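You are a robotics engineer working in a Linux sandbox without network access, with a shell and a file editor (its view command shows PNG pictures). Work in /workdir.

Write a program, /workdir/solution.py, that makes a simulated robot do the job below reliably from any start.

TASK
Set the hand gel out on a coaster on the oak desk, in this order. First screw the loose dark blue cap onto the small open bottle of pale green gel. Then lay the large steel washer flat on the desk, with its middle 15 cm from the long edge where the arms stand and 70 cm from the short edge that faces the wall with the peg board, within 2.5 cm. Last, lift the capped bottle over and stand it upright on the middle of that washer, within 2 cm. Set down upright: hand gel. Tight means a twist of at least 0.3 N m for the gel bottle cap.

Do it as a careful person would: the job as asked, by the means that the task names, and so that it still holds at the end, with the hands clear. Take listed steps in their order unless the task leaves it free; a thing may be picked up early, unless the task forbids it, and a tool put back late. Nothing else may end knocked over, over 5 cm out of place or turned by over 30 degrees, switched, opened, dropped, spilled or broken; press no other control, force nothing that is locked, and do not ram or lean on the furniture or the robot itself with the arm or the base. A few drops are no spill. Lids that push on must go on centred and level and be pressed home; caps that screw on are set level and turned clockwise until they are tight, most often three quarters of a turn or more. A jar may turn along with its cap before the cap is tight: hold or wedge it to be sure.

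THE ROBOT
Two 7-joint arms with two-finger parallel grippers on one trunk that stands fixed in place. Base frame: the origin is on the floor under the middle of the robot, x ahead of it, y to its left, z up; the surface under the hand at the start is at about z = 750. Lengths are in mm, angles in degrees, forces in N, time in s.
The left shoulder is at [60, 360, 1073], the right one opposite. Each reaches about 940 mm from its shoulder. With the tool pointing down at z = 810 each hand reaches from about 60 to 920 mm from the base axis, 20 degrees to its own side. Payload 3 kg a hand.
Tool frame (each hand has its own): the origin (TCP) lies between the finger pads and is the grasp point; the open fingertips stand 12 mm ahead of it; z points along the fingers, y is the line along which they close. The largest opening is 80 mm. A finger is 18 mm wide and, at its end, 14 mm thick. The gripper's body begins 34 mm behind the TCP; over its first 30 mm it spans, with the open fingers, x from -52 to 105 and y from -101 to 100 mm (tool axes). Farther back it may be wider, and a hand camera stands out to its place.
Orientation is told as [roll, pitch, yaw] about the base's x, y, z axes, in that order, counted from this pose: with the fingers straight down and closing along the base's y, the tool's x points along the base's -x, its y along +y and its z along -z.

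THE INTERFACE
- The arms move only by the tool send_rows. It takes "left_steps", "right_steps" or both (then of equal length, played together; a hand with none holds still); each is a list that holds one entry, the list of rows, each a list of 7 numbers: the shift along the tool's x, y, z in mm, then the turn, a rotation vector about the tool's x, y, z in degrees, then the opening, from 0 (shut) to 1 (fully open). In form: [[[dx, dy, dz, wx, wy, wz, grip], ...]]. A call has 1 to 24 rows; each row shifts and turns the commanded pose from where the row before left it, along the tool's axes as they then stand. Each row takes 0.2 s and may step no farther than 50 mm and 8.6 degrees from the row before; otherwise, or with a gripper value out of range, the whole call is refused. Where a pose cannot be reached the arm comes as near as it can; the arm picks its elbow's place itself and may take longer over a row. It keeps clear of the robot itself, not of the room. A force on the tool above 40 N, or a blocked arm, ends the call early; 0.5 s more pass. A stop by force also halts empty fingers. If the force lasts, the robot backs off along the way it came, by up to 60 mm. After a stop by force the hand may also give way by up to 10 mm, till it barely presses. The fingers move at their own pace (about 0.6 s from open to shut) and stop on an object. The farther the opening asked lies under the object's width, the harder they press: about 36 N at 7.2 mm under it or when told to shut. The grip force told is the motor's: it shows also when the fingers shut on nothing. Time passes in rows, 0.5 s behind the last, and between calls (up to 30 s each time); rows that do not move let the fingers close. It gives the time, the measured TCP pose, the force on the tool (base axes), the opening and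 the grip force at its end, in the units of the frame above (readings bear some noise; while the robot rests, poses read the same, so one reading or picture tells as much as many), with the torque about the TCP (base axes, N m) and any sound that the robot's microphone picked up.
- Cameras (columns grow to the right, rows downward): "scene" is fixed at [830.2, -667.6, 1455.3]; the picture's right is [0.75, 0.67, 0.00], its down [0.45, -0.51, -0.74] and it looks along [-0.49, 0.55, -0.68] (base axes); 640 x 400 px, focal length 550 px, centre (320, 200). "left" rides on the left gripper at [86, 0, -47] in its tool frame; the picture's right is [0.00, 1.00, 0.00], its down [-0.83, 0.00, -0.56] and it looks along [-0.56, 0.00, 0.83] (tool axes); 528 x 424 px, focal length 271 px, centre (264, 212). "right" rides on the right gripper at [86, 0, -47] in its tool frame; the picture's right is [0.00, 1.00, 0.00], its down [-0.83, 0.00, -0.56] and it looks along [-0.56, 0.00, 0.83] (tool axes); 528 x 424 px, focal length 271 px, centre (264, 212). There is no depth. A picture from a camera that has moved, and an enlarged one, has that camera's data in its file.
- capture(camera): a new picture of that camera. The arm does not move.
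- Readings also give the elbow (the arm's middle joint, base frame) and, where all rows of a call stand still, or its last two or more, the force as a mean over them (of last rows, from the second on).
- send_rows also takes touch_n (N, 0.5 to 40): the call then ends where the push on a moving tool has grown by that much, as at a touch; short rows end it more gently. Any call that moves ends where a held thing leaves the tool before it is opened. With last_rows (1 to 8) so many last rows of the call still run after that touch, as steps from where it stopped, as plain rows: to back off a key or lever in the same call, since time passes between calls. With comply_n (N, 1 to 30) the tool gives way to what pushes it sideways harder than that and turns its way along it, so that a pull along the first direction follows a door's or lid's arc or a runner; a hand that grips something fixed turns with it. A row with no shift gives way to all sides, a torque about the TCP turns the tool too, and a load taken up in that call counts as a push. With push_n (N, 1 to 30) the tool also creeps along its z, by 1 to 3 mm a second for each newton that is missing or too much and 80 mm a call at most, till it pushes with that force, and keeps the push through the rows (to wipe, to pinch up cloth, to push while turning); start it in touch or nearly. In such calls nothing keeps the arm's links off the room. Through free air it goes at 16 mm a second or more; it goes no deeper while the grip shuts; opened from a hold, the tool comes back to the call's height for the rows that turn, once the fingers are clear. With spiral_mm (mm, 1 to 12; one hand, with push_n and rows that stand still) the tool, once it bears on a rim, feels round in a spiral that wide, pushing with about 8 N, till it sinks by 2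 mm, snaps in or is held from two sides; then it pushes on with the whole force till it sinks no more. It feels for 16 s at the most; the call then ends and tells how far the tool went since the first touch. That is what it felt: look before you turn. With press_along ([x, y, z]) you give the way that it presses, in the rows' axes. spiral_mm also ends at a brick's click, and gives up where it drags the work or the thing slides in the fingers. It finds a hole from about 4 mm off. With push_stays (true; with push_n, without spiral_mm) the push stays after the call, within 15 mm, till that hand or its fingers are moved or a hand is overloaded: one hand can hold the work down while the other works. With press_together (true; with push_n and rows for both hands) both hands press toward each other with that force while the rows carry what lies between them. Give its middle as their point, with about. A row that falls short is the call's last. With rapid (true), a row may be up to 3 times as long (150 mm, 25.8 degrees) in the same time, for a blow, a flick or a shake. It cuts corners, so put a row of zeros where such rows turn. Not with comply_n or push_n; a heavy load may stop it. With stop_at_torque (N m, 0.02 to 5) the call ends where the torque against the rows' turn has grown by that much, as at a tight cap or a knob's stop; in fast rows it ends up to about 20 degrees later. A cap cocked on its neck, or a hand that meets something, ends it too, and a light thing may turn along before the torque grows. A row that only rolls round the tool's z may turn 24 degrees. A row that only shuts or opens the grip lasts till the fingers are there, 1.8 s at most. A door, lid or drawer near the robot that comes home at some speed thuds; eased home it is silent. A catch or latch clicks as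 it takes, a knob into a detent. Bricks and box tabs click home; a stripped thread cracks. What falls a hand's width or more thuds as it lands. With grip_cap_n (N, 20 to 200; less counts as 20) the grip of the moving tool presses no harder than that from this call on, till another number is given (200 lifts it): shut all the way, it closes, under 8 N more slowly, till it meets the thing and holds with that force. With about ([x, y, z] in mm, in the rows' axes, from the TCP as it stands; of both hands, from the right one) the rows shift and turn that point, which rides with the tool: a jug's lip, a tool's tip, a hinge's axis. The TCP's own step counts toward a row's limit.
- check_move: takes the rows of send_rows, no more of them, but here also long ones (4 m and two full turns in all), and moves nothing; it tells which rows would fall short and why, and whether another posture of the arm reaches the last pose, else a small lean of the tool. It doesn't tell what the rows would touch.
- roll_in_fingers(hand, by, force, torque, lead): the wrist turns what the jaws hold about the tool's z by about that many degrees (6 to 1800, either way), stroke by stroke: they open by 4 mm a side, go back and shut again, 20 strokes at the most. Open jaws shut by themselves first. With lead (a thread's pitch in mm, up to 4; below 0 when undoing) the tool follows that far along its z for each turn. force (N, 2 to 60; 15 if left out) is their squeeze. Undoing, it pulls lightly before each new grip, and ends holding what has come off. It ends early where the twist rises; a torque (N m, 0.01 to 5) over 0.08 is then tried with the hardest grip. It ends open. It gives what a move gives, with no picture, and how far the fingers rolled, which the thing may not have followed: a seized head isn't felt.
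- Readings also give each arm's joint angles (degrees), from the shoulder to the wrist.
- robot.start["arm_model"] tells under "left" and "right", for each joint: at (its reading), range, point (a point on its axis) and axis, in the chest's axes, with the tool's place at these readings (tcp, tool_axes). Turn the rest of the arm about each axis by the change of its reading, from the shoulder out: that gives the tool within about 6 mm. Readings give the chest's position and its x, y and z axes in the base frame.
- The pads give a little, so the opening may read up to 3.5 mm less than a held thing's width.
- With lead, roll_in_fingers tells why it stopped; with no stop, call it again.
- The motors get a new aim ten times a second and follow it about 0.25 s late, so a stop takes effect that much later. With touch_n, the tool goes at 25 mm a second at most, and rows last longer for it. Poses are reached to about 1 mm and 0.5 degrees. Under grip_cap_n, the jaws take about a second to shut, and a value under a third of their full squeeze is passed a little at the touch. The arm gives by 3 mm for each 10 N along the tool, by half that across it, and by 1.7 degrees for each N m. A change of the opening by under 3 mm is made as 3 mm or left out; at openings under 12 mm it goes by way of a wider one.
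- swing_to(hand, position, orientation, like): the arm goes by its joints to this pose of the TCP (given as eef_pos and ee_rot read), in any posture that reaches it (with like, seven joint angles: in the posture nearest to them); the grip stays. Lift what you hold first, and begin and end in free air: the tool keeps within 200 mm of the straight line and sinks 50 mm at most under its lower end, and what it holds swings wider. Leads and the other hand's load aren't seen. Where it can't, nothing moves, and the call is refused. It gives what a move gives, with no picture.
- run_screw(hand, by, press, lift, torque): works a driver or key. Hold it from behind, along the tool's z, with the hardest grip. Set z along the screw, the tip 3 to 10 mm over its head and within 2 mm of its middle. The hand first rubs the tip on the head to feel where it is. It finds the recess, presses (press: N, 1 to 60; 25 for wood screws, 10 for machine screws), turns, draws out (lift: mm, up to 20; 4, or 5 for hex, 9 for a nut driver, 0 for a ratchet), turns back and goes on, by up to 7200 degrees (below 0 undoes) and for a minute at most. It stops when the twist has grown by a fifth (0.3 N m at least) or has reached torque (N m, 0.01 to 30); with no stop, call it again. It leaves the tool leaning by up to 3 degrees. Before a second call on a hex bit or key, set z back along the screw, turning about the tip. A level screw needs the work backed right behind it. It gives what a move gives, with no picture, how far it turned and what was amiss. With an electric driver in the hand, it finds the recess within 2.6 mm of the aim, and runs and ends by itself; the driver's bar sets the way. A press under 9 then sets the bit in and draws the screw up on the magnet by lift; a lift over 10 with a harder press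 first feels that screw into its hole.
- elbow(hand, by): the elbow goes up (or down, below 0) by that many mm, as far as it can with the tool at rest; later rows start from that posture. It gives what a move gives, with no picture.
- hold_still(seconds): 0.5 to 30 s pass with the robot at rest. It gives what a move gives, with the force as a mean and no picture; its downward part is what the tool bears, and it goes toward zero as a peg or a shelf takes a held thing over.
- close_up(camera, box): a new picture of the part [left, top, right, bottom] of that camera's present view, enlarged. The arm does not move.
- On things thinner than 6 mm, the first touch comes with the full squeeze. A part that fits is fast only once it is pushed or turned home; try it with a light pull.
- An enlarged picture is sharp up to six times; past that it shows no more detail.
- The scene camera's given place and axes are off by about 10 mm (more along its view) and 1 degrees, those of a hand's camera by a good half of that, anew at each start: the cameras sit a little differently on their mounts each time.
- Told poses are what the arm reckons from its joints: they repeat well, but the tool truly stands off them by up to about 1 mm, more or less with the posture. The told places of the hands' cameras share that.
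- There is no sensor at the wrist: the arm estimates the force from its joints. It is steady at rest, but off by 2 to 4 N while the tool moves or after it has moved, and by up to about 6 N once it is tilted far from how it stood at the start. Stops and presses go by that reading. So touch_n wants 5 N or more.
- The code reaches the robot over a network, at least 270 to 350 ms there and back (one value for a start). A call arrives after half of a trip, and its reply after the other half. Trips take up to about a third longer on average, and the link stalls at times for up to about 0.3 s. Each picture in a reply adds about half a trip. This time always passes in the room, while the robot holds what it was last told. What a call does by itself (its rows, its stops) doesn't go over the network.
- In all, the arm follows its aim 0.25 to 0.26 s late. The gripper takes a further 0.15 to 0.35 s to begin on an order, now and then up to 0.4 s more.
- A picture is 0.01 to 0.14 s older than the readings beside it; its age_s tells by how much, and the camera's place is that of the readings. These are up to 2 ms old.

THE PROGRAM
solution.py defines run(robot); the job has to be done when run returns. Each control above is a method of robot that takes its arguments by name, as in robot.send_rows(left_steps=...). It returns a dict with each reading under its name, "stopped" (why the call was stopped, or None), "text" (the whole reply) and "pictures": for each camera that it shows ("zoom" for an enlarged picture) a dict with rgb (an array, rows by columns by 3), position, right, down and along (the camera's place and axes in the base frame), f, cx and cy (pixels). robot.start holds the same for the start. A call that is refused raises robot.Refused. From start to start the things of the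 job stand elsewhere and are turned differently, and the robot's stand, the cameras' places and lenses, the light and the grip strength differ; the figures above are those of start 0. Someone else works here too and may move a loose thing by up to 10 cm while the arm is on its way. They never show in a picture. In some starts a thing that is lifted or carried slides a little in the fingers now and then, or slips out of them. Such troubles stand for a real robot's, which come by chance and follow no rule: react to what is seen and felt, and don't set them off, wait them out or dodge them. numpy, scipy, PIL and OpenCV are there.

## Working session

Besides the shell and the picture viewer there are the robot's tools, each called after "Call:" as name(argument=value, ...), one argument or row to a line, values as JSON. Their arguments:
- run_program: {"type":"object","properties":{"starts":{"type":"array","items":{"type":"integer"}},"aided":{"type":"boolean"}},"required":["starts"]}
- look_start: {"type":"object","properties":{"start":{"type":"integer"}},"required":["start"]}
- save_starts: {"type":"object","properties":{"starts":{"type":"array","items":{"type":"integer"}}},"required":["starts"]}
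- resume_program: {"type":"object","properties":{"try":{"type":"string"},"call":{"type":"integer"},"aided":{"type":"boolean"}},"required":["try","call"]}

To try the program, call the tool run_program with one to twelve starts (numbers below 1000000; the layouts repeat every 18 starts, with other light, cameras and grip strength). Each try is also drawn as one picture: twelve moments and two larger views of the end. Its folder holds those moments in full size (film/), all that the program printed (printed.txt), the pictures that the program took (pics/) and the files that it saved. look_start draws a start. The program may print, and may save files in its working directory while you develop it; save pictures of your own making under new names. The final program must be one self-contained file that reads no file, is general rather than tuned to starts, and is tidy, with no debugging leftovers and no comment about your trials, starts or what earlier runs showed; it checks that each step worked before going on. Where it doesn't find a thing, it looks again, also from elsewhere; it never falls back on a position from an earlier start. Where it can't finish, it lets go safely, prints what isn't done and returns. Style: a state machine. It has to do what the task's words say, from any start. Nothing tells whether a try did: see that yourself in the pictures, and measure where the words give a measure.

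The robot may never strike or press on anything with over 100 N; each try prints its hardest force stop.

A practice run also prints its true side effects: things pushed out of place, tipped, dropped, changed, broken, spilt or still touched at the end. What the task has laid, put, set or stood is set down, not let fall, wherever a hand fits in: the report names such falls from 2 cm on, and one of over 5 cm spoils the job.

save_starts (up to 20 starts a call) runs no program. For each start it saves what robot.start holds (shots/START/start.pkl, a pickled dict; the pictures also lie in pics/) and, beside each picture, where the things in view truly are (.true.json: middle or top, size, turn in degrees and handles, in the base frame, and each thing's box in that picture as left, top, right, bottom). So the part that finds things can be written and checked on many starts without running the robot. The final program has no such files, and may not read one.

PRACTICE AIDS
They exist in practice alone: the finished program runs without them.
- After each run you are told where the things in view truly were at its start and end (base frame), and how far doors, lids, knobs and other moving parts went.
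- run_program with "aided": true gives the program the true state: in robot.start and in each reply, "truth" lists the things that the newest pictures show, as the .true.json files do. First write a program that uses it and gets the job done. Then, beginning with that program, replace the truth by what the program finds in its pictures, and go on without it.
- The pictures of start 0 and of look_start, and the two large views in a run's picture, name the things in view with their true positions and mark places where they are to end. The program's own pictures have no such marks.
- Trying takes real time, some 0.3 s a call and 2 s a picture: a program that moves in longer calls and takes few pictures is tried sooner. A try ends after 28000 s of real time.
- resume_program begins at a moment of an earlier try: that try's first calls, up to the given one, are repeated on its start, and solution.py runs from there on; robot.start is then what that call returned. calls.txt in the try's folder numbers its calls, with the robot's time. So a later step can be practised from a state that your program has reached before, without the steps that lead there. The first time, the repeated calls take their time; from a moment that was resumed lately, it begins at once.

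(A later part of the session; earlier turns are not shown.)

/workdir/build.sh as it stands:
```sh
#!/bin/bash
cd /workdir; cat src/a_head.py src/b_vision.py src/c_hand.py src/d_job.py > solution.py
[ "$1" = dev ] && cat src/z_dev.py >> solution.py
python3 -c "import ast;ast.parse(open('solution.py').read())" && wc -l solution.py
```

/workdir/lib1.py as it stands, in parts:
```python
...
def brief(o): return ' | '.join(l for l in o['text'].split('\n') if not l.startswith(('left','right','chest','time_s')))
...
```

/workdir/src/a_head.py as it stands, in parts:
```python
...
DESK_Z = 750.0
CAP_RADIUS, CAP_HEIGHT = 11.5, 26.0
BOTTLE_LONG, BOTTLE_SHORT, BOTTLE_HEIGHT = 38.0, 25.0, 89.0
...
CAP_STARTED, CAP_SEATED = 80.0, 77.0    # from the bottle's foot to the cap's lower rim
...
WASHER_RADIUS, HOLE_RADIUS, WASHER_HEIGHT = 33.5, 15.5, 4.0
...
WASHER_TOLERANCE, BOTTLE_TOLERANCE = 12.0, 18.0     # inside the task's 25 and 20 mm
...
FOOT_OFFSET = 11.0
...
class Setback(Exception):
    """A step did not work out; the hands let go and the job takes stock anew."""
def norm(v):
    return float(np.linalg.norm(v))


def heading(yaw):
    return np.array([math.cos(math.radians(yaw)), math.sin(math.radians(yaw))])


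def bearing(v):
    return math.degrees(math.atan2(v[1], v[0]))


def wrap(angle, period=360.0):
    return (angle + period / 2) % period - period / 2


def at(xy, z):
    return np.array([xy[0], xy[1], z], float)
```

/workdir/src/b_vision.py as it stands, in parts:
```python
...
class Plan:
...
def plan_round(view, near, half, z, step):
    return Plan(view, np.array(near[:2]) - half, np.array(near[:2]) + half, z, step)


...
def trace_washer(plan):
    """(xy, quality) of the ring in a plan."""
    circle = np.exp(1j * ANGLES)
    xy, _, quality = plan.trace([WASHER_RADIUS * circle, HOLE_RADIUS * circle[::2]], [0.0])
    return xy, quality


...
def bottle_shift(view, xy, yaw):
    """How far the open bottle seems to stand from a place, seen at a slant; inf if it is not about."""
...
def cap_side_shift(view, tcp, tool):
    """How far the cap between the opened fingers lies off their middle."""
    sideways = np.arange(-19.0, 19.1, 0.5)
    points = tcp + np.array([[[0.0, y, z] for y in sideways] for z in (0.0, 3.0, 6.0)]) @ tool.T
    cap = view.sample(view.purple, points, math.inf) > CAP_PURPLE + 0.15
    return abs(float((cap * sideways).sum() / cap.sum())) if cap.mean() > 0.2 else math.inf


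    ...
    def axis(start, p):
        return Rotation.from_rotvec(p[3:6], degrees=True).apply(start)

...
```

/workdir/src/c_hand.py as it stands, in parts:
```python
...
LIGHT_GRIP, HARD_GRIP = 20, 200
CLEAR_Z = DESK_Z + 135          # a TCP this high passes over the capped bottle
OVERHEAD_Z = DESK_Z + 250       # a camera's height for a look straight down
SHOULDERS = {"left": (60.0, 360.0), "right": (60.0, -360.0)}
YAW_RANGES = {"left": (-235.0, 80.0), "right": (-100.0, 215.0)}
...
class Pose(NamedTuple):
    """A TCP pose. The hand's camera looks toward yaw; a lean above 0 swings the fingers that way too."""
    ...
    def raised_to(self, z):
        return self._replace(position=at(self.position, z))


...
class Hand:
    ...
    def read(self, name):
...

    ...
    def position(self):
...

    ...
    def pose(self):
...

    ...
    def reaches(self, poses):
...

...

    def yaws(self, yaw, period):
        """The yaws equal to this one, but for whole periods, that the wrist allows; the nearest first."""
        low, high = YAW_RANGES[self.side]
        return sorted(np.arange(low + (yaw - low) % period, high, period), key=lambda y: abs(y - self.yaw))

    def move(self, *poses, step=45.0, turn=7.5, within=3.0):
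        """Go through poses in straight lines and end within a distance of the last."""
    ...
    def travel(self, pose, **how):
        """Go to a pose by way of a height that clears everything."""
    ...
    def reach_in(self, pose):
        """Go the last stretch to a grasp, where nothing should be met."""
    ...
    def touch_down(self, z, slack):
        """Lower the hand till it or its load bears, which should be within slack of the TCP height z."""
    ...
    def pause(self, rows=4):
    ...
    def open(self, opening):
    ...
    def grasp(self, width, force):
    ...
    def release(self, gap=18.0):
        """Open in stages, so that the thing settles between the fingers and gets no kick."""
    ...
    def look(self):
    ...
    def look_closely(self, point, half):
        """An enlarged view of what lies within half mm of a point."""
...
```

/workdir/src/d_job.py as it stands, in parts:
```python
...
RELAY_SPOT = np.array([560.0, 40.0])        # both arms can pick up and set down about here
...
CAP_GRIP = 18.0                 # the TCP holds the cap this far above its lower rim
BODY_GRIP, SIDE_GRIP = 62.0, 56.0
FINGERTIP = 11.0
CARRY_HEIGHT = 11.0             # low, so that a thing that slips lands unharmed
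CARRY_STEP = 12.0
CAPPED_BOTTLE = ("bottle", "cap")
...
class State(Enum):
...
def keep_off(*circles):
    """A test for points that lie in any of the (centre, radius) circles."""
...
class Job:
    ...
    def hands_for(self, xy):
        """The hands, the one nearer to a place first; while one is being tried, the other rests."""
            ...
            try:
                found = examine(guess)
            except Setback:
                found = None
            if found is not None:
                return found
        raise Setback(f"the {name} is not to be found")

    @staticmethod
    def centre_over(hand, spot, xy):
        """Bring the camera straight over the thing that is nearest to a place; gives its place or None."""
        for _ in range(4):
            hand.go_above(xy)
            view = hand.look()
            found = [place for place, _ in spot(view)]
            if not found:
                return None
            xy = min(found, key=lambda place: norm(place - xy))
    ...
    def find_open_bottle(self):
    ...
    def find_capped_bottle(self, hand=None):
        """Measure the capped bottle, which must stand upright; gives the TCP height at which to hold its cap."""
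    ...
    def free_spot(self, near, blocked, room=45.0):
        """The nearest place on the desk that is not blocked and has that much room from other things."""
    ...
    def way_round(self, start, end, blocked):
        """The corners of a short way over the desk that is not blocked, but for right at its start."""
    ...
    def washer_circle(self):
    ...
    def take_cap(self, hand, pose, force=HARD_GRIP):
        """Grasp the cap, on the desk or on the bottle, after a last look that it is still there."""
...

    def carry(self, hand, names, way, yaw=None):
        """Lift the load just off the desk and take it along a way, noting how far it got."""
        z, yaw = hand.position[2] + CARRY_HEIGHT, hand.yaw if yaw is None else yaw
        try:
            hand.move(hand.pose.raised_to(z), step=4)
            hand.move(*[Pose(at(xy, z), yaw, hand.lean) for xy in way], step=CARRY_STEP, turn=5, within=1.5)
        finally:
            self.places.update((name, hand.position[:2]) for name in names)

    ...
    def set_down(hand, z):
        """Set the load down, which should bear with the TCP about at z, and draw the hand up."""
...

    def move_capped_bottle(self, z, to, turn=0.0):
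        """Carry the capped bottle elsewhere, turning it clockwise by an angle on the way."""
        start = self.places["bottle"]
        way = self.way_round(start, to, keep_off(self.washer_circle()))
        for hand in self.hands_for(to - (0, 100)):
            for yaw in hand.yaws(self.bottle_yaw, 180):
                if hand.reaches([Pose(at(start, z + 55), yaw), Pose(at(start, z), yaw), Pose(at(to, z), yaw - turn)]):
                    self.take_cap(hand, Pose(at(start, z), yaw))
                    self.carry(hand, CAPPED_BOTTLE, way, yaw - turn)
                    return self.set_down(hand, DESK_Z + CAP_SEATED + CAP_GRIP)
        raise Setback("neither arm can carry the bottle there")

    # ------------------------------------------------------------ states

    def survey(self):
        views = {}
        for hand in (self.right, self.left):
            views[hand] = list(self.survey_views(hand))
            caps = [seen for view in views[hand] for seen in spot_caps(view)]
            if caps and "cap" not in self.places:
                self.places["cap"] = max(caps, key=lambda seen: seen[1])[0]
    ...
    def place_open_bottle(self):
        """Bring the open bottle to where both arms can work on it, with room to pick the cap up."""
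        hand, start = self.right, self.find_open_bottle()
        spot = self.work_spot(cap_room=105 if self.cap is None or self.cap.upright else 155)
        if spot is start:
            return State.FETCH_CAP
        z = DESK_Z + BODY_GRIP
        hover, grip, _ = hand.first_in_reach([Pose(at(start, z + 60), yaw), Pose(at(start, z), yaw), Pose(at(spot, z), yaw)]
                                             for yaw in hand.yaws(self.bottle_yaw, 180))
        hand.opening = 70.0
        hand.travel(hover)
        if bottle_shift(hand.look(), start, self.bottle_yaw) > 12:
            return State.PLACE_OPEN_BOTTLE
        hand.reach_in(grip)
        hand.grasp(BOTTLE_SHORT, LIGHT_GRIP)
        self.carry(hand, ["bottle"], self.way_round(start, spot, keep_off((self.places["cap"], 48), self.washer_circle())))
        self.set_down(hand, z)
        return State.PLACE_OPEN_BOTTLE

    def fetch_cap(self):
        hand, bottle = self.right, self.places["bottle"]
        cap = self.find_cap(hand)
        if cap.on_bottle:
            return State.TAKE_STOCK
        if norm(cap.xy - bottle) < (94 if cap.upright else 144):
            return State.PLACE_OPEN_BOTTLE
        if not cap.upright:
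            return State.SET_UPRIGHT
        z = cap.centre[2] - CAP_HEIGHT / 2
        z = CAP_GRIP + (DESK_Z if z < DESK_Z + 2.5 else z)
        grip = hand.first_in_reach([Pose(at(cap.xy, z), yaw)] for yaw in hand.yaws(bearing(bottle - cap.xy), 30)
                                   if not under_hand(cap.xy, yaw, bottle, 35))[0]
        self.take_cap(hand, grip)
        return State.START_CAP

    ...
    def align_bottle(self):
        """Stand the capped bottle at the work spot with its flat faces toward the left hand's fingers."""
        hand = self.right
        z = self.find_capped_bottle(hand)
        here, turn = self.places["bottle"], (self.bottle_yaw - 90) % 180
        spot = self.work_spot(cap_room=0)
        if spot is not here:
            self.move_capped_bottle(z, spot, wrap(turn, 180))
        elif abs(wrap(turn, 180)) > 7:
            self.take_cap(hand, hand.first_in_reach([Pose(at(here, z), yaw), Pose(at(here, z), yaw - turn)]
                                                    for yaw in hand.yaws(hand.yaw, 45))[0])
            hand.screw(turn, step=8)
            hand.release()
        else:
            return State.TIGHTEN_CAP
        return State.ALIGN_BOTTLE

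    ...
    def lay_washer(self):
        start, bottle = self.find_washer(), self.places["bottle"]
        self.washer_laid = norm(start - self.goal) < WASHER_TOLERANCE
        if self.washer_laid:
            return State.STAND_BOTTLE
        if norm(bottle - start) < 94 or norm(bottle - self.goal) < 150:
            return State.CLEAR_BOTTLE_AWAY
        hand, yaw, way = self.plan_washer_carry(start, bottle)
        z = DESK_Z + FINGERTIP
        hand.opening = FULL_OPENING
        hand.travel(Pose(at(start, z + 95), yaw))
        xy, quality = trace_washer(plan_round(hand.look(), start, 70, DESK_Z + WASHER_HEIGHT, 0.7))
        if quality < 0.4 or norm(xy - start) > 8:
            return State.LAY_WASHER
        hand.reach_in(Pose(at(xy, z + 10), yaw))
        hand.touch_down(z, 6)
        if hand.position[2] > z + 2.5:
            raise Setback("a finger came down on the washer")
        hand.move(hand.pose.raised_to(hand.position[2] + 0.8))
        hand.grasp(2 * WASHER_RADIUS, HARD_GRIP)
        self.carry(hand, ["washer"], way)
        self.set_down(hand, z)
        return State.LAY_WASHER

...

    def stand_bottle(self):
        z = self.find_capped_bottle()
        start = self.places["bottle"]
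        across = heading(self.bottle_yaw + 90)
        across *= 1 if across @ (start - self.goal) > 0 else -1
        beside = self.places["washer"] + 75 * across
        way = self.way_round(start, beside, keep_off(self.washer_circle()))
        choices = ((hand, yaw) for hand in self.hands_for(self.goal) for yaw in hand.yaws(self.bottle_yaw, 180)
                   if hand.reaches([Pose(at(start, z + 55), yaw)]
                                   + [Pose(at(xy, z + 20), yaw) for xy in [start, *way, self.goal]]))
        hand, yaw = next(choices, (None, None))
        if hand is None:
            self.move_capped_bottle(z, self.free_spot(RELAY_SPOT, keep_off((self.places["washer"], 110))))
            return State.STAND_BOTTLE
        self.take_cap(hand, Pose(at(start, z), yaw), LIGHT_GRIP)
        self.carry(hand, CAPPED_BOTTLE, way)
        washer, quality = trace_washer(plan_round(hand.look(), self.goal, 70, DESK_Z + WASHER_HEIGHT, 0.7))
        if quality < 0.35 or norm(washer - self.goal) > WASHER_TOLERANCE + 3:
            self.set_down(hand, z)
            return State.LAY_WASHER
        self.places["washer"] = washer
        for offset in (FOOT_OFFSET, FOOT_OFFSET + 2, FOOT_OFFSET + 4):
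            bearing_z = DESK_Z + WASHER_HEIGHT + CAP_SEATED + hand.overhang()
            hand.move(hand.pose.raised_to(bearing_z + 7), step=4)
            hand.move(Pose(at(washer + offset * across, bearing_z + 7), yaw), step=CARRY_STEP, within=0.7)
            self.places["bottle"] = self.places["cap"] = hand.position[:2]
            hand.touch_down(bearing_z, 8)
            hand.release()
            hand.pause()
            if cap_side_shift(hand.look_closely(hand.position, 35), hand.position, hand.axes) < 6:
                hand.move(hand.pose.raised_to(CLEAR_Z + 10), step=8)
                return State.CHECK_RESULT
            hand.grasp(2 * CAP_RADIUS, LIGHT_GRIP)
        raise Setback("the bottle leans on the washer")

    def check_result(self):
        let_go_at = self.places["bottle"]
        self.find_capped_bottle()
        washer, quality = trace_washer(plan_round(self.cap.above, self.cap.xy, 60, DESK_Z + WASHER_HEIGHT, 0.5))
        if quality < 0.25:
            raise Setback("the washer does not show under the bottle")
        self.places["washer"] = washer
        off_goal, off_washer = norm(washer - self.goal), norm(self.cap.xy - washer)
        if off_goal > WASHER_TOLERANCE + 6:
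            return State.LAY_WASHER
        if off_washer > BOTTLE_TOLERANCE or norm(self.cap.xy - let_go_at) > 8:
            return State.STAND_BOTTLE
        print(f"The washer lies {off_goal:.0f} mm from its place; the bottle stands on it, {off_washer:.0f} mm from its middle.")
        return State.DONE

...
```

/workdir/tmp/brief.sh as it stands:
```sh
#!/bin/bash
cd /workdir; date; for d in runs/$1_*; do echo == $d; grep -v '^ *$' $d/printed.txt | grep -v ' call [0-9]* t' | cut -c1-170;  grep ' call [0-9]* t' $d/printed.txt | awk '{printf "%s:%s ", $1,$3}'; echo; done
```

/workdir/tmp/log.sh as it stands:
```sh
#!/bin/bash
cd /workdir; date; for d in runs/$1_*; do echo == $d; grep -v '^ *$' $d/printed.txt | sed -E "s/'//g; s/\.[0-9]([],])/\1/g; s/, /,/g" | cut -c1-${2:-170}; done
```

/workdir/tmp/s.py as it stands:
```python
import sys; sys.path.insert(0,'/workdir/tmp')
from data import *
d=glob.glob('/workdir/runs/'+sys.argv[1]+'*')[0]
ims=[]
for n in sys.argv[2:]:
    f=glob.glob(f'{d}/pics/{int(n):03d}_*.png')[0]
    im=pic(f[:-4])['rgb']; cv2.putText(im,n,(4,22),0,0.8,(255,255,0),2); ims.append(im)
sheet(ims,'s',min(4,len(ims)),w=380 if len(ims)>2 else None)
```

Call:
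run_program(
  starts=[7,12,0,9],
  aided=true,
)

```text
start 7: the program ran to its end; ended at 515 s after 347 calls; force stops 0; side effects: none; picture: runs/024_start7/film.png
truly, at the start (base frame, mm): hand gel bottle middle [407.0, 12.0, 794.0], turned 90.0 degrees; large steel washer middle [705.0, 21.0, 752.0], turned -124.0 degrees; oak desk top top [525.0, 250.0, 750.0], turned -90.0 degrees; blue press top middle [550.0, -50.0, 774.0], turned to 0.0 degrees (shut 0.0, open 20.0); gel bottle cap middle [550.0, -50.0, 760.0], turned -90.0 degrees; rechargeable battery middle [687.0, 479.0, 778.0], turned 95.0 degrees; rechargeable battery middle [723.0, 479.0, 778.0], turned -16.0 degrees; rechargeable battery middle [687.0, 515.0, 778.0], turned 58.0 degrees; rechargeable battery middle [723.0, 515.0, 778.0], turned -53.0 degrees; battery rack middle [705.0, 515.0, 761.0], turned -90.0 degrees; rechargeable battery middle [687.0, 551.0, 778.0], turned 21.0 degrees; test button middle [810.0, 485.0, 786.0], slid to -0.0 (shut 0.0, open 2.0); rechargeable battery middle [723.0, 551.0, 778.0], turned -90.0 degrees; battery tester lid middle [861.0, 485.0, 806.0], turned to -0.0 degrees (shut 0.0, open 125.0); battery tester middle [842.0, 485.0, 779.0], turned -90.0 degrees
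truly, at the end (base frame, mm): hand gel bottle middle [552.0, 297.0, 799.0], turned 90.0 degrees; large steel washer middle [541.0, 298.0, 752.0], turned -123.0 degrees; oak desk top top [525.0, 250.0, 750.0], turned -90.0 degrees; parts scale tare button middle [494.0, -610.0, 769.0], slid to -0.0 (shut 0.0, open 2.0); parts scale middle [580.0, -555.0, 759.0], turned -90.0 degrees; blue press top middle [552.0, 297.0, 854.0], turned to 0.0 degrees (shut 0.0, open 20.0); gel bottle cap middle [552.0, 297.0, 840.0], turned 92.0 degrees; rechargeable battery middle [687.0, 551.0, 778.0], turned 21.0 degrees; rechargeable battery middle [687.0, 515.0, 778.0], turned 58.0 degrees; motor switch middle [632.0, -744.0, 791.0], slid to 0.0 (shut 0.0, open 12.0); rechargeable battery middle [687.0, 479.0, 778.0], turned 95.0 degrees; motor test rig lid middle [661.0, -750.0, 807.0], turned to -0.0 degrees (shut 0.0, open 125.0)
truly, parts that move: blue press top turns from 0 (shut) to 20 (open) degrees: 0 at the start, 0 to 0 on the way, 0 at the end; test button slides from 0 (shut) to 2 (open) mm: -0 at the start, -0 to -0 on the way, -0 at the end; battery tester lid turns from 0 (shut) to 125 (open) degrees: -0 at the start, -0 to -0 on the way, -0 at the end; parts scale tare button slides from 0 (shut) to 2 (open) mm: -0 at the start, -0 to -0 on the way, -0 at the end; heat dial turns from -135 (shut) to 135 (open) degrees: -135 at the start, -135 to -135 on the way, -135 at the end; soldering station button slides from 0 (shut) to 2 (open) mm: -0 at the start, -0 to -0 on the way, -0 at the end; battery charger lid turns from 0 (shut) to 125 (open) degrees: -0 at the start, -0 to -0 on the way, -0 at the end; motor test rig lid turns from 0 (shut) to 125 (open)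 degrees: -0 at the start, -0 to -0 on the way, -0 at the end
 'b': [603.1, -162.3], 'w': [595.2, 203.5]} y90 | h[602, -162, 794]y90t0 g[602, -162, 836]y91t0 l[605, 189, 752]y-123t0
lay_washer call 301 t446 {'c': [603.1, -162.3], 'b': [603.1, -162.3], 'w': [539.9, 298.7]} y90 | h[602, -162, 794]y90t0 g[602, -162, 836]y91t0 l[541, 298, 752]y-123t0
lay_washer call 304 t448 {'c': [603.1, -162.3], 'b': [603.1, -162.3], 'w': [540.5, 298.1]} y90 | h[602, -162, 794]y90t0 g[602, -162, 836]y91t0 l[541, 298, 752]y-123t0
stand_bottle call 339 t506 {'c': [552.5, 298.5], 'b': [552.5, 298.5], 'w': [540.7, 298.6]} y90 | h[552, 297, 799]y90t0 g[552, 297, 840]y92t0 l[541, 298, 752]y-123t0
The washer lies 1 mm from its place; the bottle stands on it, 10 mm from its middle.
check_result call 346 t510 {'c': [551.2, 296.9], 'b': [551.2, 296.9], 'w': [541.1, 298.2]} y90 | h[552, 297, 799]y90t0 g[552, 297, 840]y92t0 l[541, 298, 752]y-123t0
The job is done.
mounts [-1.2  2.1 -1.1  0.1  0.1 -0.9] [  2.3  -1.2 -11.5   0.2   0.4   0.3] goal [540.1 298.6] true [540. 300.]

start 12: the program ran to its end; ended at 528 s after 354 calls; force stops 0; side effects: none; picture: runs/024_start12/film.png
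truly, at the start (base frame, mm): hand gel bottle middle [408.0, -395.0, 794.0], turned -102.0 degrees; large steel washer middle [635.0, 33.0, 752.0], turned 52.0 degrees; oak desk top top [525.0, 200.0, 750.0], turned -90.0 degrees; blue press top middle [550.0, -100.0, 774.0], turned to 0.0 degrees (shut 0.0, open 20.0); gel bottle cap middle [550.0, -100.0, 760.0], turned -90.0 degrees; parts scale middle [580.0, -605.0, 759.0], turned -90.0 degrees; rechargeable battery middle [687.0, 429.0, 778.0], turned 95.0 degrees; rechargeable battery middle [723.0, 429.0, 778.0], turned -16.0 degrees; parts scale tare button middle [494.0, -660.0, 769.0], slid to -0.0 (shut 0.0, open 2.0); rechargeable battery middle [687.0, 465.0, 778.0], turned 58.0 degrees; rechargeable battery middle [723.0, 465.0, 778.0], turned -53.0 degrees
truly, at the end (base frame, mm): hand gel bottle middle [552.0, 250.0, 799.0], turned -97.0 degrees; large steel washer middle [541.0, 250.0, 752.0], turned 49.0 degrees; oak desk top top [525.0, 200.0, 750.0], turned -90.0 degrees; parts scale tare button middle [494.0, -660.0, 769.0], slid to -0.0 (shut 0.0, open 2.0); parts scale middle [580.0, -605.0, 759.0], turned -90.0 degrees; blue press top middle [552.0, 250.0, 854.0], turned to 0.0 degrees (shut 0.0, open 20.0); gel bottle cap middle [552.0, 250.0, 840.0], turned 20.0 degrees
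truly, parts that move: blue press top turns from 0 (shut) to 20 (open) degrees: 0 at the start, 0 to 0 on the way, 0 at the end; parts scale tare button slides from 0 (shut) to 2 (open) mm: -0 at the start, -0 to -0 on the way, -0 at the end; heat dial turns from -135 (shut) to 135 (open) degrees: -135 at the start, -135 to -135 on the way, -135 at the end; test button slides from 0 (shut) to 2 (open) mm: -0 at the start, -0 to -0 on the way, -0 at the end; battery tester lid turns from 0 (shut) to 125 (open) degrees: -0 at the start, -0 to -0 on the way, -0 at the end; battery charger lid turns from 0 (shut) to 125 (open) degrees: -0 at the start, -0 to -0 on the way, -0 at the end
2, -164.8], 'b': [601.2, -164.8], 'w': [598.4, 116.8]} y89 | h[601, -164, 794]y-97t0 g[601, -164, 836]y20t0 l[605, 100, 752]y49t0
lay_washer call 309 t461 {'c': [601.2, -164.8], 'b': [601.2, -164.8], 'w': [540.8, 250.3]} y89 | h[601, -164, 794]y-97t0 g[601, -164, 836]y20t0 l[541, 250, 752]y49t0
lay_washer call 312 t462 {'c': [601.2, -164.8], 'b': [601.2, -164.8], 'w': [540.3, 249.8]} y89 | h[601, -164, 794]y-97t0 g[601, -164, 836]y20t0 l[541, 250, 752]y49t0
stand_bottle call 346 t518 {'c': [552.0, 248.9], 'b': [552.0, 248.9], 'w': [540.8, 250.5]} y83 | h[552, 250, 799]y-97t0 g[552, 250, 840]y20t0 l[541, 250, 752]y49t0
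The washer lies 1 mm from its place; the bottle stands on it, 11 mm from its middle.
check_result call 353 t523 {'c': [551.7, 250.4], 'b': [551.7, 250.4], 'w': [540.9, 250.4]} y82 | h[552, 250, 799]y-97t0 g[552, 250, 840]y20t0 l[541, 250, 752]y49t0
The job is done.
mounts [ 1.1 -3.3 -5.2  0.8  0.5  0.1] [ 1.6 -4.2  4.8 -0.7  0.3  0. ] goal [540.2 250.7] true [540. 250.]

start 0: the program ran to its end; ended at 599 s after 385 calls; force stops 0; side effects: none; picture: runs/024_start0/film.png
truly, at the start (base frame, mm): hand gel bottle middle [408.0, -473.0, 794.0], turned 112.0 degrees; large steel washer middle [673.0, -66.0, 752.0], turned -126.0 degrees; oak desk top top [475.0, 150.0, 750.0], turned -90.0 degrees; blue press top middle [500.0, -150.0, 774.0], turned to 0.0 degrees (shut 0.0, open 20.0); gel bottle cap middle [500.0, -150.0, 760.0], turned -90.0 degrees; video adapter middle [752.0, -485.0, 759.0], turned 0.0 degrees; parts scale middle [530.0, -655.0, 759.0], turned -90.0 degrees; monitor lead plug middle [752.0, -540.0, 758.0], turned 0.0 degrees; front thumb screw middle [739.0, -560.0, 758.0], turned to 0.0 degrees (shut 0.0, open 720.0); back thumb screw middle [764.0, -560.0, 758.0], turned to 0.0 degrees (shut 0.0, open 720.0); rechargeable battery middle [637.0, 379.0, 778.0], turned 95.0 degrees; power lead middle [832.0, -456.0, 754.0]; audio lead middle [846.0, -353.0, 759.0]
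truly, at the end (base frame, mm): hand gel bottle middle [498.0, 190.0, 799.0], turned -147.0 degrees; large steel washer middle [492.0, 199.0, 752.0], turned -126.0 degrees; oak desk top top [475.0, 150.0, 750.0], turned -90.0 degrees; parts scale middle [530.0, -655.0, 759.0], turned -90.0 degrees; parts scale tare button middle [444.0, -710.0, 769.0], slid to -0.0 (shut 0.0, open 2.0); rechargeable battery middle [637.0, 451.0, 778.0], turned 21.0 degrees; circuit board middle [655.0, 595.0, 757.0], turned -90.0 degrees; rechargeable battery middle [637.0, 415.0, 778.0], turned 58.0 degrees; rechargeable battery middle [673.0, 451.0, 778.0], turned -90.0 degrees; rechargeable battery middle [637.0, 379.0, 778.0], turned 95.0 degrees; rechargeable battery middle [673.0, 415.0, 778.0], turned -53.0 degrees; battery rack middle [655.0, 415.0, 761.0], turned -90.0 degrees
truly, parts that move: blue press top turns from 0 (shut) to 20 (open) degrees: 0 at the start, 0 to 0 on the way, 0 at the end; front thumb screw turns from 0 (shut) to 720 (open) degrees: 0 at the start, 0 to 0 on the way, 0 at the end; back thumb screw turns from 0 (shut) to 720 (open) degrees: 0 at the start, 0 to 0 on the way, 0 at the end; test button slides from 0 (shut) to 2 (open) mm: -0 at the start, -0 to -0 on the way, -0 at the end; battery tester lid turns from 0 (shut) to 125 (open) degrees: -0 at the start, -0 to -0 on the way, -0 at the end; heat dial turns from -135 (shut) to 135 (open) degrees: -135 at the start, -135 to -135 on the way, -135 at the end; parts scale tare button slides from 0 (shut) to 2 (open) mm: -0 at the start, -0 to -0 on the way, -0 at the end
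15 {'c': [540.0, 0.0], 'b': [496.7, 241.6], 'w': [492.2, 199.2]} y89 | h[542, 2, 794]y-147t0 g[542, 2, 836]y140t0 l[492, 199, 752]y-126t0
take_stock call 342 t529 {'c': [543.6, 1.8], 'b': [543.6, 1.8], 'w': [492.2, 199.2]} y89 | h[542, 2, 794]y-147t0 g[542, 2, 836]y140t0 l[492, 199, 752]y-126t0
lay_washer call 346 t538 {'c': [543.6, 1.8], 'b': [543.6, 1.8], 'w': [491.7, 198.5]} y89 | h[542, 2, 794]y-147t0 g[542, 2, 836]y140t0 l[492, 199, 752]y-126t0
stand_bottle call 377 t590 {'c': [498.4, 188.3], 'b': [498.4, 188.3], 'w': [491.8, 197.8]} y34 | h[498, 190, 799]y-147t0 g[498, 190, 840]y140t0 l[492, 199, 752]y-126t0
The washer lies 2 mm from its place; the bottle stands on it, 11 mm from its middle.
check_result call 384 t595 {'c': [497.9, 189.8], 'b': [497.9, 189.8], 'w': [492.4, 198.7]} y33 | h[498, 190, 799]y-147t0 g[498, 190, 840]y140t0 l[492, 199, 752]y-126t0
The job is done.
mounts [-3.2 -3.2  1.8 -0.2  0.1 -0.2] [-0.  -8.  -1.2 -0.  -0.5  0.5] goal [491.2 200. ] true [490. 200.]

start 9: the program ran to its end; ended at 515 s after 338 calls; force stops 0; side effects: none; picture: runs/024_start9/film.png
truly, at the start (base frame, mm): hand gel bottle middle [480.0, -286.0, 794.0], turned 9.0 degrees; large steel washer middle [782.0, -85.0, 752.0], turned 18.0 degrees; oak desk top top [525.0, 200.0, 750.0], turned -90.0 degrees; blue press top middle [550.0, -100.0, 774.0], turned to 0.0 degrees (shut 0.0, open 20.0); gel bottle cap middle [550.0, -100.0, 760.0], turned -90.0 degrees; video adapter middle [802.0, -436.0, 759.0], turned 0.0 degrees; rechargeable battery middle [687.0, 429.0, 778.0], turned 95.0 degrees; rechargeable battery middle [723.0, 429.0, 778.0], turned -16.0 degrees; monitor lead plug middle [802.0, -491.0, 758.0], turned 0.0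 degrees; parts scale middle [580.0, -605.0, 759.0], turned -90.0 degrees; test button middle [810.0, 435.0, 786.0], slid to -0.0 (shut 0.0, open 2.0); rechargeable battery middle [687.0, 465.0, 778.0], turned 58.0 degrees; front thumb screw middle [789.0, -510.0, 758.0], turned to 0.0 degrees (shut 0.0, open 720.0); rechargeable battery middle [723.0, 465.0, 778.0], turned -53.0 degrees; battery tester lid middle [861.0, 435.0, 806.0], turned to -0.0 degrees (shut 0.0, open 125.0); small usb plug middle [878.0, -183.0, 753.0], turned -58.0 degrees
truly, at the end (base frame, mm): hand gel bottle middle [550.0, 250.0, 799.0], turned 88.0 degrees; large steel washer middle [539.0, 250.0, 752.0], turned 18.0 degrees; oak desk top top [525.0, 200.0, 750.0], turned -90.0 degrees; parts scale tare button middle [494.0, -660.0, 769.0], slid to -0.0 (shut 0.0, open 2.0); parts scale middle [580.0, -605.0, 759.0], turned -90.0 degrees; blue press top middle [550.0, 250.0, 854.0], turned to 0.0 degrees (shut 0.0, open 20.0); gel bottle cap middle [550.0, 250.0, 840.0], turned 96.0 degrees
truly, parts that move: blue press top turns from 0 (shut) to 20 (open) degrees: 0 at the start, 0 to 0 on the way, 0 at the end; test button slides from 0 (shut) to 2 (open) mm: -0 at the start, -0 to -0 on the way, -0 at the end; front thumb screw turns from 0 (shut) to 720 (open) degrees: 0 at the start, 0 to 0 on the way, 0 at the end; battery tester lid turns from 0 (shut) to 125 (open) degrees: -0 at the start, -0 to -0 on the way, -0 at the end; battery charger lid turns from 0 (shut) to 125 (open) degrees: -0 at the start, -0 to -0 on the way, -0 at the end; heat dial turns from -135 (shut) to 135 (open) degrees: -135 at the start, -135 to -135 on the way, -135 at the end; soldering station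 button slides from 0 (shut) to 2 (open) mm: -0 at the start, -0 to -0 on the way, -0 at the end; parts scale tare button slides from 0 (shut) to 2 (open) mm: -0 at the start, -0 to -0 on the way, -0 at the end
[599.7, -163.2], 'b': [599.7, -163.2], 'w': [781.8, -84.1]} y90 | h[599, -163, 794]y89t0 g[599, -163, 836]y96t0 l[782, -85, 752]y18t0
lay_washer call 291 t434 {'c': [599.7, -163.2], 'b': [599.7, -163.2], 'w': [539.1, 249.7]} y90 | h[599, -163, 794]y89t0 g[599, -163, 836]y96t0 l[539, 250, 752]y18t0
lay_washer call 296 t444 {'c': [599.7, -163.2], 'b': [599.7, -163.2], 'w': [538.6, 249.8]} y90 | h[599, -163, 794]y89t0 g[599, -163, 836]y96t0 l[539, 250, 752]y18t0
stand_bottle call 330 t505 {'c': [549.9, 250.1], 'b': [549.9, 250.1], 'w': [538.6, 250.3]} y89 | h[550, 250, 799]y88t0 g[550, 250, 840]y96t0 l[539, 250, 752]y18t0
The washer lies 1 mm from its place; the bottle stands on it, 10 mm from its middle.
check_result call 337 t510 {'c': [549.7, 250.1], 'b': [549.7, 250.1], 'w': [539.2, 249.9]} y90 | h[550, 250, 799]y88t0 g[550, 250, 840]y96t0 l[539, 250, 752]y18t0
The job is done.
mounts [ 1.1 -0.3 -5.8  0.7 -0.1 -0.5] [ 0.4  4.6  4.1 -0.3  0.5 -0.1] goal [539.2 250.6] true [540. 250.]
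```

```bash
cd /workdir && tmp/brief.sh 024
```

```text
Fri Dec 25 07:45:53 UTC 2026
== runs/024_start0
The cap is tight: it took a twist of 0.59 N m.
Setback in STAND_BOTTLE: the left hand shut to 0 mm, not on a thing of 23 mm.
The washer lies 2 mm from its place; the bottle stands on it, 11 mm from its middle.
The job is done.
mounts [-3.2 -3.2  1.8 -0.2  0.1 -0.2] [-0.  -8.  -1.2 -0.  -0.5  0.5] goal [491.2 200. ] true [490. 200.]
survey:79 place_open_bottle:102 place_open_bottle:106 fetch_cap:121 start_cap:133 run_cap_down:162 align_bottle:181 align_bottle:188 tighten_cap:229 lay_washer:256 lay_washer:259 stand_bottle:294 take_stock:313 set_upright:332 take_stock:342 lay_washer:346 stand_bottle:377 check_result:384 
== runs/024_start12
The cap is tight: it took a twist of 0.46 N m.
   stop 273 stopped in row 8 (left hand): the held thing left the tool; the commanded pose is now the measured one
Setback in LAY_WASHER: what the left hand held has slipped.
The washer lies 1 mm from its place; the bottle stands on it, 11 mm from its middle.
The job is done.
mounts [ 1.1 -3.3 -5.2  0.8  0.5  0.1] [ 1.6 -4.2  4.8 -0.7  0.3  0. ] goal [540.2 250.7] true [540. 250.]
survey:79 place_open_bottle:101 place_open_bottle:105 fetch_cap:120 start_cap:147 run_cap_down:178 align_bottle:199 align_bottle:206 tighten_cap:255 lay_washer:273 take_stock:286 lay_washer:309 lay_washer:312 stand_bottle:346 check_result:353 
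== runs/024_start7
The cap is tight: it took a twist of 0.57 N m.
   stop 265 stopped in row 19 (left hand): the held thing left the tool; the commanded pose is now the measured one
Setback in LAY_WASHER: what the left hand held has slipped.
The washer lies 1 mm from its place; the bottle stands on it, 10 mm from its middle.
The job is done.
mounts [-1.2  2.1 -1.1  0.1  0.1 -0.9] [  2.3  -1.2 -11.5   0.2   0.4   0.3] goal [540.1 298.6] true [540. 300.]
survey:80 place_open_bottle:102 place_open_bottle:106 fetch_cap:121 start_cap:147 run_cap_down:180 align_bottle:199 align_bottle:206 tighten_cap:247 lay_washer:265 take_stock:278 lay_washer:301 lay_washer:304 stand_bottle:339 check_result:346 
== runs/024_start9
The cap is tight: it took a twist of 0.54 N m.
The washer lies 1 mm from its place; the bottle stands on it, 10 mm from its middle.
The job is done.
mounts [ 1.1 -0.3 -5.8  0.7 -0.1 -0.5] [ 0.4  4.6  4.1 -0.3  0.5 -0.1] goal [539.2 250.6] true [540. 250.]
survey:81 place_open_bottle:102 place_open_bottle:106 fetch_cap:121 start_cap:154 run_cap_down:183 align_bottle:204 align_bottle:211 tighten_cap:256 lay_washer:291 lay_washer:296 stand_bottle:330 check_result:337 
```

```bash
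cd /workdir && cp solution.py tmp/sol_024.py; tmp/log.sh 024 | sed -n 1,28p; sed -n 272,300p runs/024_start0/calls.txt; ls runs/024_start0/pics/*.png | xargs -n1 basename | tail -32 | tr '\n' ' '
```

```text
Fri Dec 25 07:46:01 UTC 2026
== runs/024_start0
survey call 79 t98 {c: [500,-150],b: [410,-474],w: [673,-66]} y0 | h[408,-473,794]y112t0 g[500,-150,760]y-90t0 l[673,-66,752]y-126t0
place_open_bottle call 102 t144 {c: [500,-150],b: [609,-164],w: [673,-66]} y114 | h[609,-166,794]y114t0 g[500,-150,760]y-90t0 l[673,-66,752]y-126t0
place_open_bottle call 106 t146 {c: [500,-150],b: [609,-165],w: [673,-66]} y115 | h[609,-166,794]y114t0 g[500,-150,760]y-90t0 l[673,-66,752]y-126t0
fetch_cap call 121 t164 {c: [500,-150],b: [609,-165],w: [673,-66]} y115 | h[609,-166,794]y114t0 g[500,-150,760]y-90t0 l[673,-66,752]y-126t0
start_cap call 133 t184 {c: [609,-165],b: [609,-165],w: [673,-66]} y115 | h[610,-166,795]y114t0 g[610,-166,840]y123t0 l[673,-66,752]y-126t0
run_cap_down call 162 t236 {c: [609,-165],b: [609,-165],w: [673,-66]} y115 | h[608,-163,794]y176t0 g[608,-163,836]y123t0 l[673,-66,752]y-126t0
align_bottle call 181 t261 {c: [607,-163],b: [607,-163],w: [673,-66]} y-4 | h[608,-164,794]y90t0 g[608,-164,836]y37t0 l[673,-66,752]y-126t0
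align_bottle call 188 t267 {c: [607,-163],b: [607,-163],w: [673,-66]} y89 | h[608,-164,794]y90t0 g[608,-164,836]y37t0 l[673,-66,752]y-126t0
The cap is tight: it took a twist of 0.59 N m.
tighten_cap call 229 t344 {c: [607,-163],b: [607,-163],w: [673,-66]} y89 | h[607,-164,794]y89t0 g[607,-164,836]y16t0 l[673,-66,752]y-126t0
lay_washer call 256 t395 {c: [607,-163],b: [607,-163],w: [491,201]} y89 | h[607,-164,794]y89t0 g[607,-164,836]y16t0 l[492,199,752]y-126t0
lay_washer call 259 t396 {c: [607,-163],b: [607,-163],w: [492,199]} y89 | h[607,-164,794]y89t0 g[607,-164,836]y16t0 l[492,199,752]y-126t0
stand_bottle call 294 t455 {c: [503,198],b: [503,198],w: [492,199]} y89 | h[500,197,771]y-9t93 g[497,239,769]y4t93 l[492,199,752]y-126t0
Setback in STAND_BOTTLE: the left hand shut to 0 mm,not on a thing of 23 mm.
take_stock call 313 t479 {c: [496,241],b: [496,241],w: [492,199]} y89 | h[500,197,771]y-9t93 g[497,239,769]y4t93 l[492,199,752]y-126t0
set_upright call 332 t515 {c: [540,0],b: [496,241],w: [492,199]} y89 | h[542,2,794]y-147t0 g[542,2,836]y140t0 l[492,199,752]y-126t0
take_stock call 342 t529 {c: [543,1],b: [543,1],w: [492,199]} y89 | h[542,2,794]y-147t0 g[542,2,836]y140t0 l[492,199,752]y-126t0
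lay_washer call 346 t538 {c: [543,1],b: [543,1],w: [491,198]} y89 | h[542,2,794]y-147t0 g[542,2,836]y140t0 l[492,199,752]y-126t0
stand_bottle call 377 t590 {c: [498,188],b: [498,188],w: [491,197]} y34 | h[498,190,799]y-147t0 g[498,190,840]y140t0 l[492,199,752]y-126t0
The washer lies 2 mm from its place; the bottle stands on it,11 mm from its middle.
check_result call 384 t595 {c: [497,189],b: [497,189],w: [492,198]} y33 | h[498,190,799]y-147t0 g[498,190,840]y140t0 l[492,199,752]y-126t0
The job is done.
mounts [-3.2 -3.2  1.8 -0.2  0.1 -0] [-0.  -8.  -1.2 -0.  -0.5  0] goal [491.2 200. ] true [490. 200.]
== runs/024_start12
survey call 79 t95 {c: [550,-99],b: [406,-394],w: [636,35]} y0 | h[408,-395,794]y-102t0 g[550,-100,760]y-90t0 l[635,33,752]y52t0
place_open_bottle call 101 t140 {c: [550,-99],b: [620,-186],w: [636,35]} y77 | h[621,-184,794]y-102t0 g[550,-100,760]y-90t0 l[635,33,752]y52t0
272 417.1 s close_up
273 420.5 s send_rows
274 421.6 s send_rows
275 422.6 s send_rows
276 423.7 s send_rows
277 426.1 s send_rows
278 427.6 s send_rows
279 433.2 s send_rows
280 435.7 s send_rows
281 436.7 s send_rows
282 437.1 s capture
283 437.7 s close_up
284 439.4 s send_rows
285 441.4 s send_rows
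286 442.6 s send_rows
287 444.2 s send_rows
288 445.6 s send_rows
289 447.2 s send_rows
290 448.7 s send_rows
291 450.2 s send_rows
292 451.8 s send_rows
293 452.1 s close_up
294 455.0 s send_rows
295 456.3 s send_rows
296 457.9 s send_rows
297 459.4 s send_rows
298 461.2 s send_rows
299 462.4 s send_rows
300 465.9 s send_rows
227_left.png 268_right.png 274_left.png 297_left.png 303_right.png 304_zoom.png 307_zoom.png 311_zoom.png 322_left.png 323_zoom.png 334_zoom.png 344_left.png 347_left.png 348_zoom.png 352_zoom.png 355_left.png 358_left.png 363_zoom.png 381_right.png 382_zoom.png 385_zoom.png 390_left.png 395_right.png 396_zoom.png 399_zoom.png 403_zoom.png 411_left.png 412_zoom.png 421_zoom.png 425_left.png 426_zoom.png 430_zoom.png 
```

```bash
cd /workdir && python3 tmp/s.py 024_start0 307 311 322 323 334 344 411 421
```

```text
(no output)
```

View /workdir/tmp/s.png

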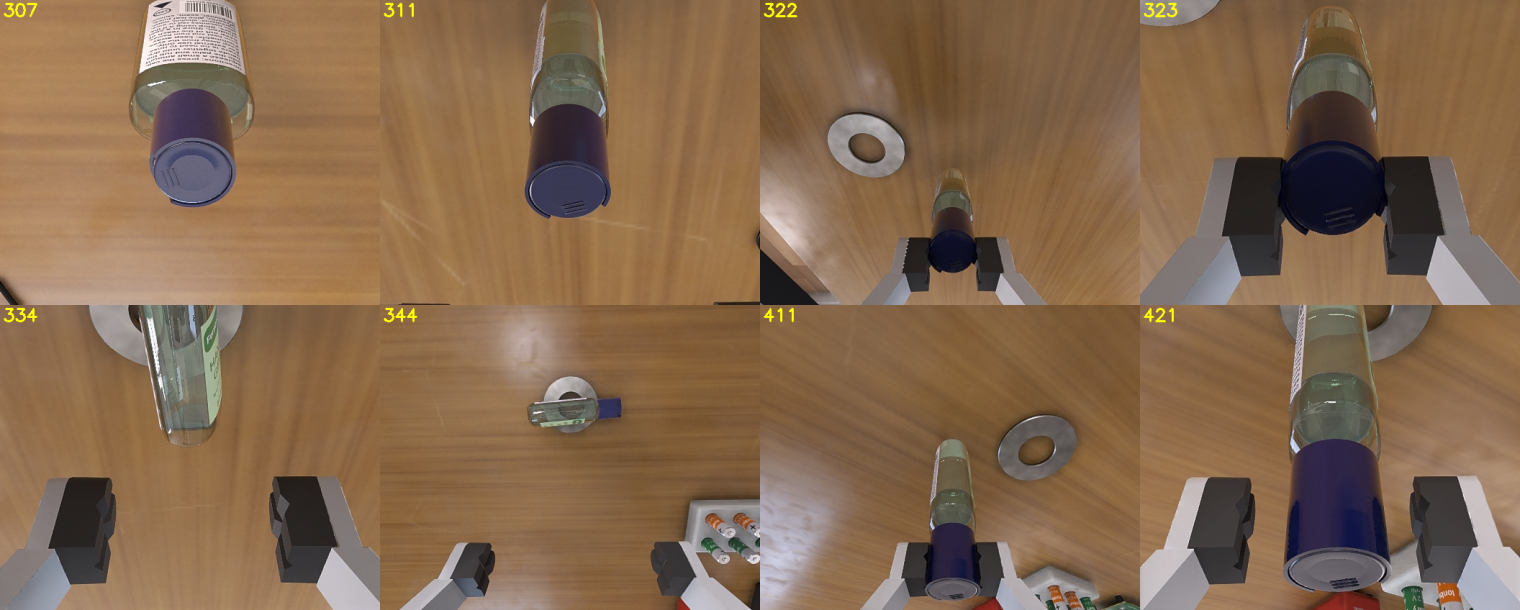

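```bash
cd /workdir && python3 - <<'E'
p='src/c_hand.py'; s=open(p).read()
def rep(a,b,n=1):
    global s
    assert s.count(a)==n,(a,s.count(a)); s=s.replace(a,b)
rep('''OVERHEAD_Z = DESK_Z + 250 ''','''CARRY_HEIGHT = 7.0              # low, so that a thing that slips lands unharmed
OVERHEAD_Z = DESK_Z + 250 ''')
rep('''    def yaws(self, yaw, period):
        """The yaws equal to this one, but for whole periods, that the wrist allows; the nearest first."""
        low, high = YAW_RANGES[self.side]
        return sorted(np.arange(low + (yaw - low) % period, high, period), key=lambda y: abs(y - self.yaw))
''','''    def yaws(self, yaw, period, near=None):
        """The yaws equal to this one, but for whole periods, that the wrist allows; the nearest first."""
        (low, high), near = YAW_RANGES[self.side], self.yaw if near is None else near
        return sorted(np.arange(low + (yaw - low) % period, high, period), key=lambda y: abs(y - near))

    def sidelong(self, grip, way, last_yaw=None):
        """Poses that take a bottle along a way, just off the desk and always along the line in which
        the fingers close: so it stays upright between them even if it slides down onto the desk."""
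        poses = [grip.raised_to(grip.position[2] + CARRY_HEIGHT)]
        for xy in way:
            last = poses[-1]
            if norm(xy - last.position[:2]) > 5:
                yaw = self.yaws(bearing(xy - last.position[:2]) + 90, 180, last.yaw)[0]
                poses += [last._replace(yaw=yaw), Pose(at(xy, last.position[2]), yaw)]
        if last_yaw is not None:
            poses.append(poses[-1]._replace(yaw=self.yaws(last_yaw, 180, poses[-1].yaw)[0]))
        return poses
''')
open(p,'w').write(s)

p='src/d_job.py'; s=open(p).read()
rep('''CARRY_HEIGHT = 11.0             # low, so that a thing that slips lands unharmed
''','')
a=s.index("    def carry(self, hand, names, way"); b=s.index("    @staticmethod\n    def set_down")
s=s[:a]+'''    def carry(self, hand, names, poses):
        """Lift the load to the first pose and take it through the others, noting how far it got."""
        try:
            hand.move(poses[0], step=4)
            hand.move(*poses, step=CARRY_STEP, turn=6, within=1.5)
        finally:
            self.places.update((name, hand.position[:2]) for name in names)

    def plan_bottle_carry(self, hands, z, to, last_yaw=None, blocked=()):
        """(hand, grip, poses) for the first hand that can hold the bottle at height z and take it to a place."""
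        start = self.places["bottle"]
        way = self.way_round(start, to, keep_off(self.washer_circle(), *blocked))
        for hand in hands:
            for yaw in hand.yaws(self.bottle_yaw, 180):
                grip = Pose(at(start, z), yaw)
                poses = hand.sidelong(grip, way, last_yaw)
                if hand.reaches([grip.raised_to(z + 60), grip, *poses]):
                    yield hand, grip, poses

'''+s[b:]
a=s.index("    def move_capped_bottle"); b=s.index("    # ------------------------------------------------------------ states")
s=s[:a]+'''    def move_capped_bottle(self, z, to, last_yaw=None):
        """Carry the capped bottle elsewhere; last_yaw is for its long axis."""
        for hand, grip, poses in self.plan_bottle_carry(self.hands_for(to - (0, 100)), z, to, last_yaw):
            self.take_cap(hand, grip)
            self.carry(hand, CAPPED_BOTTLE, poses)
            return self.set_down(hand, DESK_Z + CAP_SEATED + CAP_GRIP)
        raise Setback("neither arm can carry the bottle there")

'''+s[b:]
a=s.index("        z = DESK_Z + BODY_GRIP\n"); b=s.index("    def fetch_cap")
s=s[:a]+'''        z = DESK_Z + BODY_GRIP
        for hand, grip, poses in self.plan_bottle_carry(self.hands_for(spot), z, spot, blocked=[(self.places["cap"], 48)]):
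            hand.opening = 70.0
            hand.travel(grip.raised_to(z + 60))
            if bottle_shift(hand.look(), start, self.bottle_yaw) < 12:
                hand.reach_in(grip)
                hand.grasp(BOTTLE_SHORT, LIGHT_GRIP)
                self.carry(hand, ["bottle"], poses)
                self.set_down(hand, z)
            return State.PLACE_OPEN_BOTTLE
        raise Setback("neither arm can carry the open bottle")

'''+s[b:]
rep("hand, start = self.right, self.find_open_bottle()","start = self.find_open_bottle()")
rep("BODY_GRIP, SIDE_GRIP = 62.0, 56.0","BODY_GRIP, SIDE_GRIP = 60.0, 56.0")
rep("self.move_capped_bottle(z, spot, wrap(turn, 180))","self.move_capped_bottle(z, spot, 90.0)")
rep('''        self.carry(hand, ["washer"], way)
''','''        self.carry(hand, ["washer"], [Pose(at(p, hand.position[2] + CARRY_HEIGHT), yaw) for p in (xy, *way)])
''')
a=s.index("    def stand_bottle"); b=s.index("    def check_result")
s=s[:a]+'''    def stand_bottle(self):
        """Bring the bottle up beside the washer, see that both are as they should be, and lift it over."""
        z, washer = self.find_capped_bottle(), self.places["washer"]
        side = bearing(self.places["bottle"] - washer)
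        across = heading(side)
        for hand, grip, poses in self.plan_bottle_carry(self.hands_for(washer), z, washer + 75 * across, side + 90):
            if hand.reaches([grip, *poses, Pose(at(washer, z), poses[-1].yaw)]):
                break
        else:
            self.move_capped_bottle(z, self.free_spot(RELAY_SPOT, keep_off((washer, 110))))
            return State.STAND_BOTTLE
        self.take_cap(hand, grip, LIGHT_GRIP)
        self.carry(hand, CAPPED_BOTTLE, poses)
        beside, overhang = hand.pose, hand.overhang()
        washer, quality = trace_washer(plan_round(hand.look(), self.goal, 70, DESK_Z + WASHER_HEIGHT, 0.7))
        if quality < 0.35 or norm(washer - self.goal) > WASHER_TOLERANCE + 3 or abs(overhang - CAP_GRIP) > 5:
            self.set_down(hand, z)
            return State.LAY_WASHER
        self.places["washer"] = washer
        for offset in (FOOT_OFFSET, FOOT_OFFSET + 2, FOOT_OFFSET + 4):
            bearing_z = DESK_Z + WASHER_HEIGHT + CAP_SEATED + overhang
            over = Pose(at(washer + offset * across, bearing_z + CARRY_HEIGHT), beside.yaw)
            self.carry(hand, CAPPED_BOTTLE, [hand.pose.raised_to(over.position[2]), over])
            if abs(hand.overhang() - overhang) > 5:
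                back = [pose.raised_to(over.position[2] + 15) for pose in (over, beside)]
                self.carry(hand, CAPPED_BOTTLE, back)
                self.set_down(hand, z)
                return State.LAY_WASHER
            hand.move(over, within=0.7)
            hand.touch_down(bearing_z, 8)
            hand.release()
            hand.pause()
            if cap_side_shift(hand.look_closely(hand.position, 35), hand.position, hand.axes) < 6:
                hand.move(hand.pose.raised_to(CLEAR_Z + 10), step=8)
                return State.CHECK_RESULT
            hand.grasp(2 * CAP_RADIUS, LIGHT_GRIP)
            overhang = hand.overhang()
        raise Setback("the bottle leans on the washer")

'''+s[b:]
open(p,'w').write(s)
E
./build.sh dev
```

```text
1401 solution.py
```

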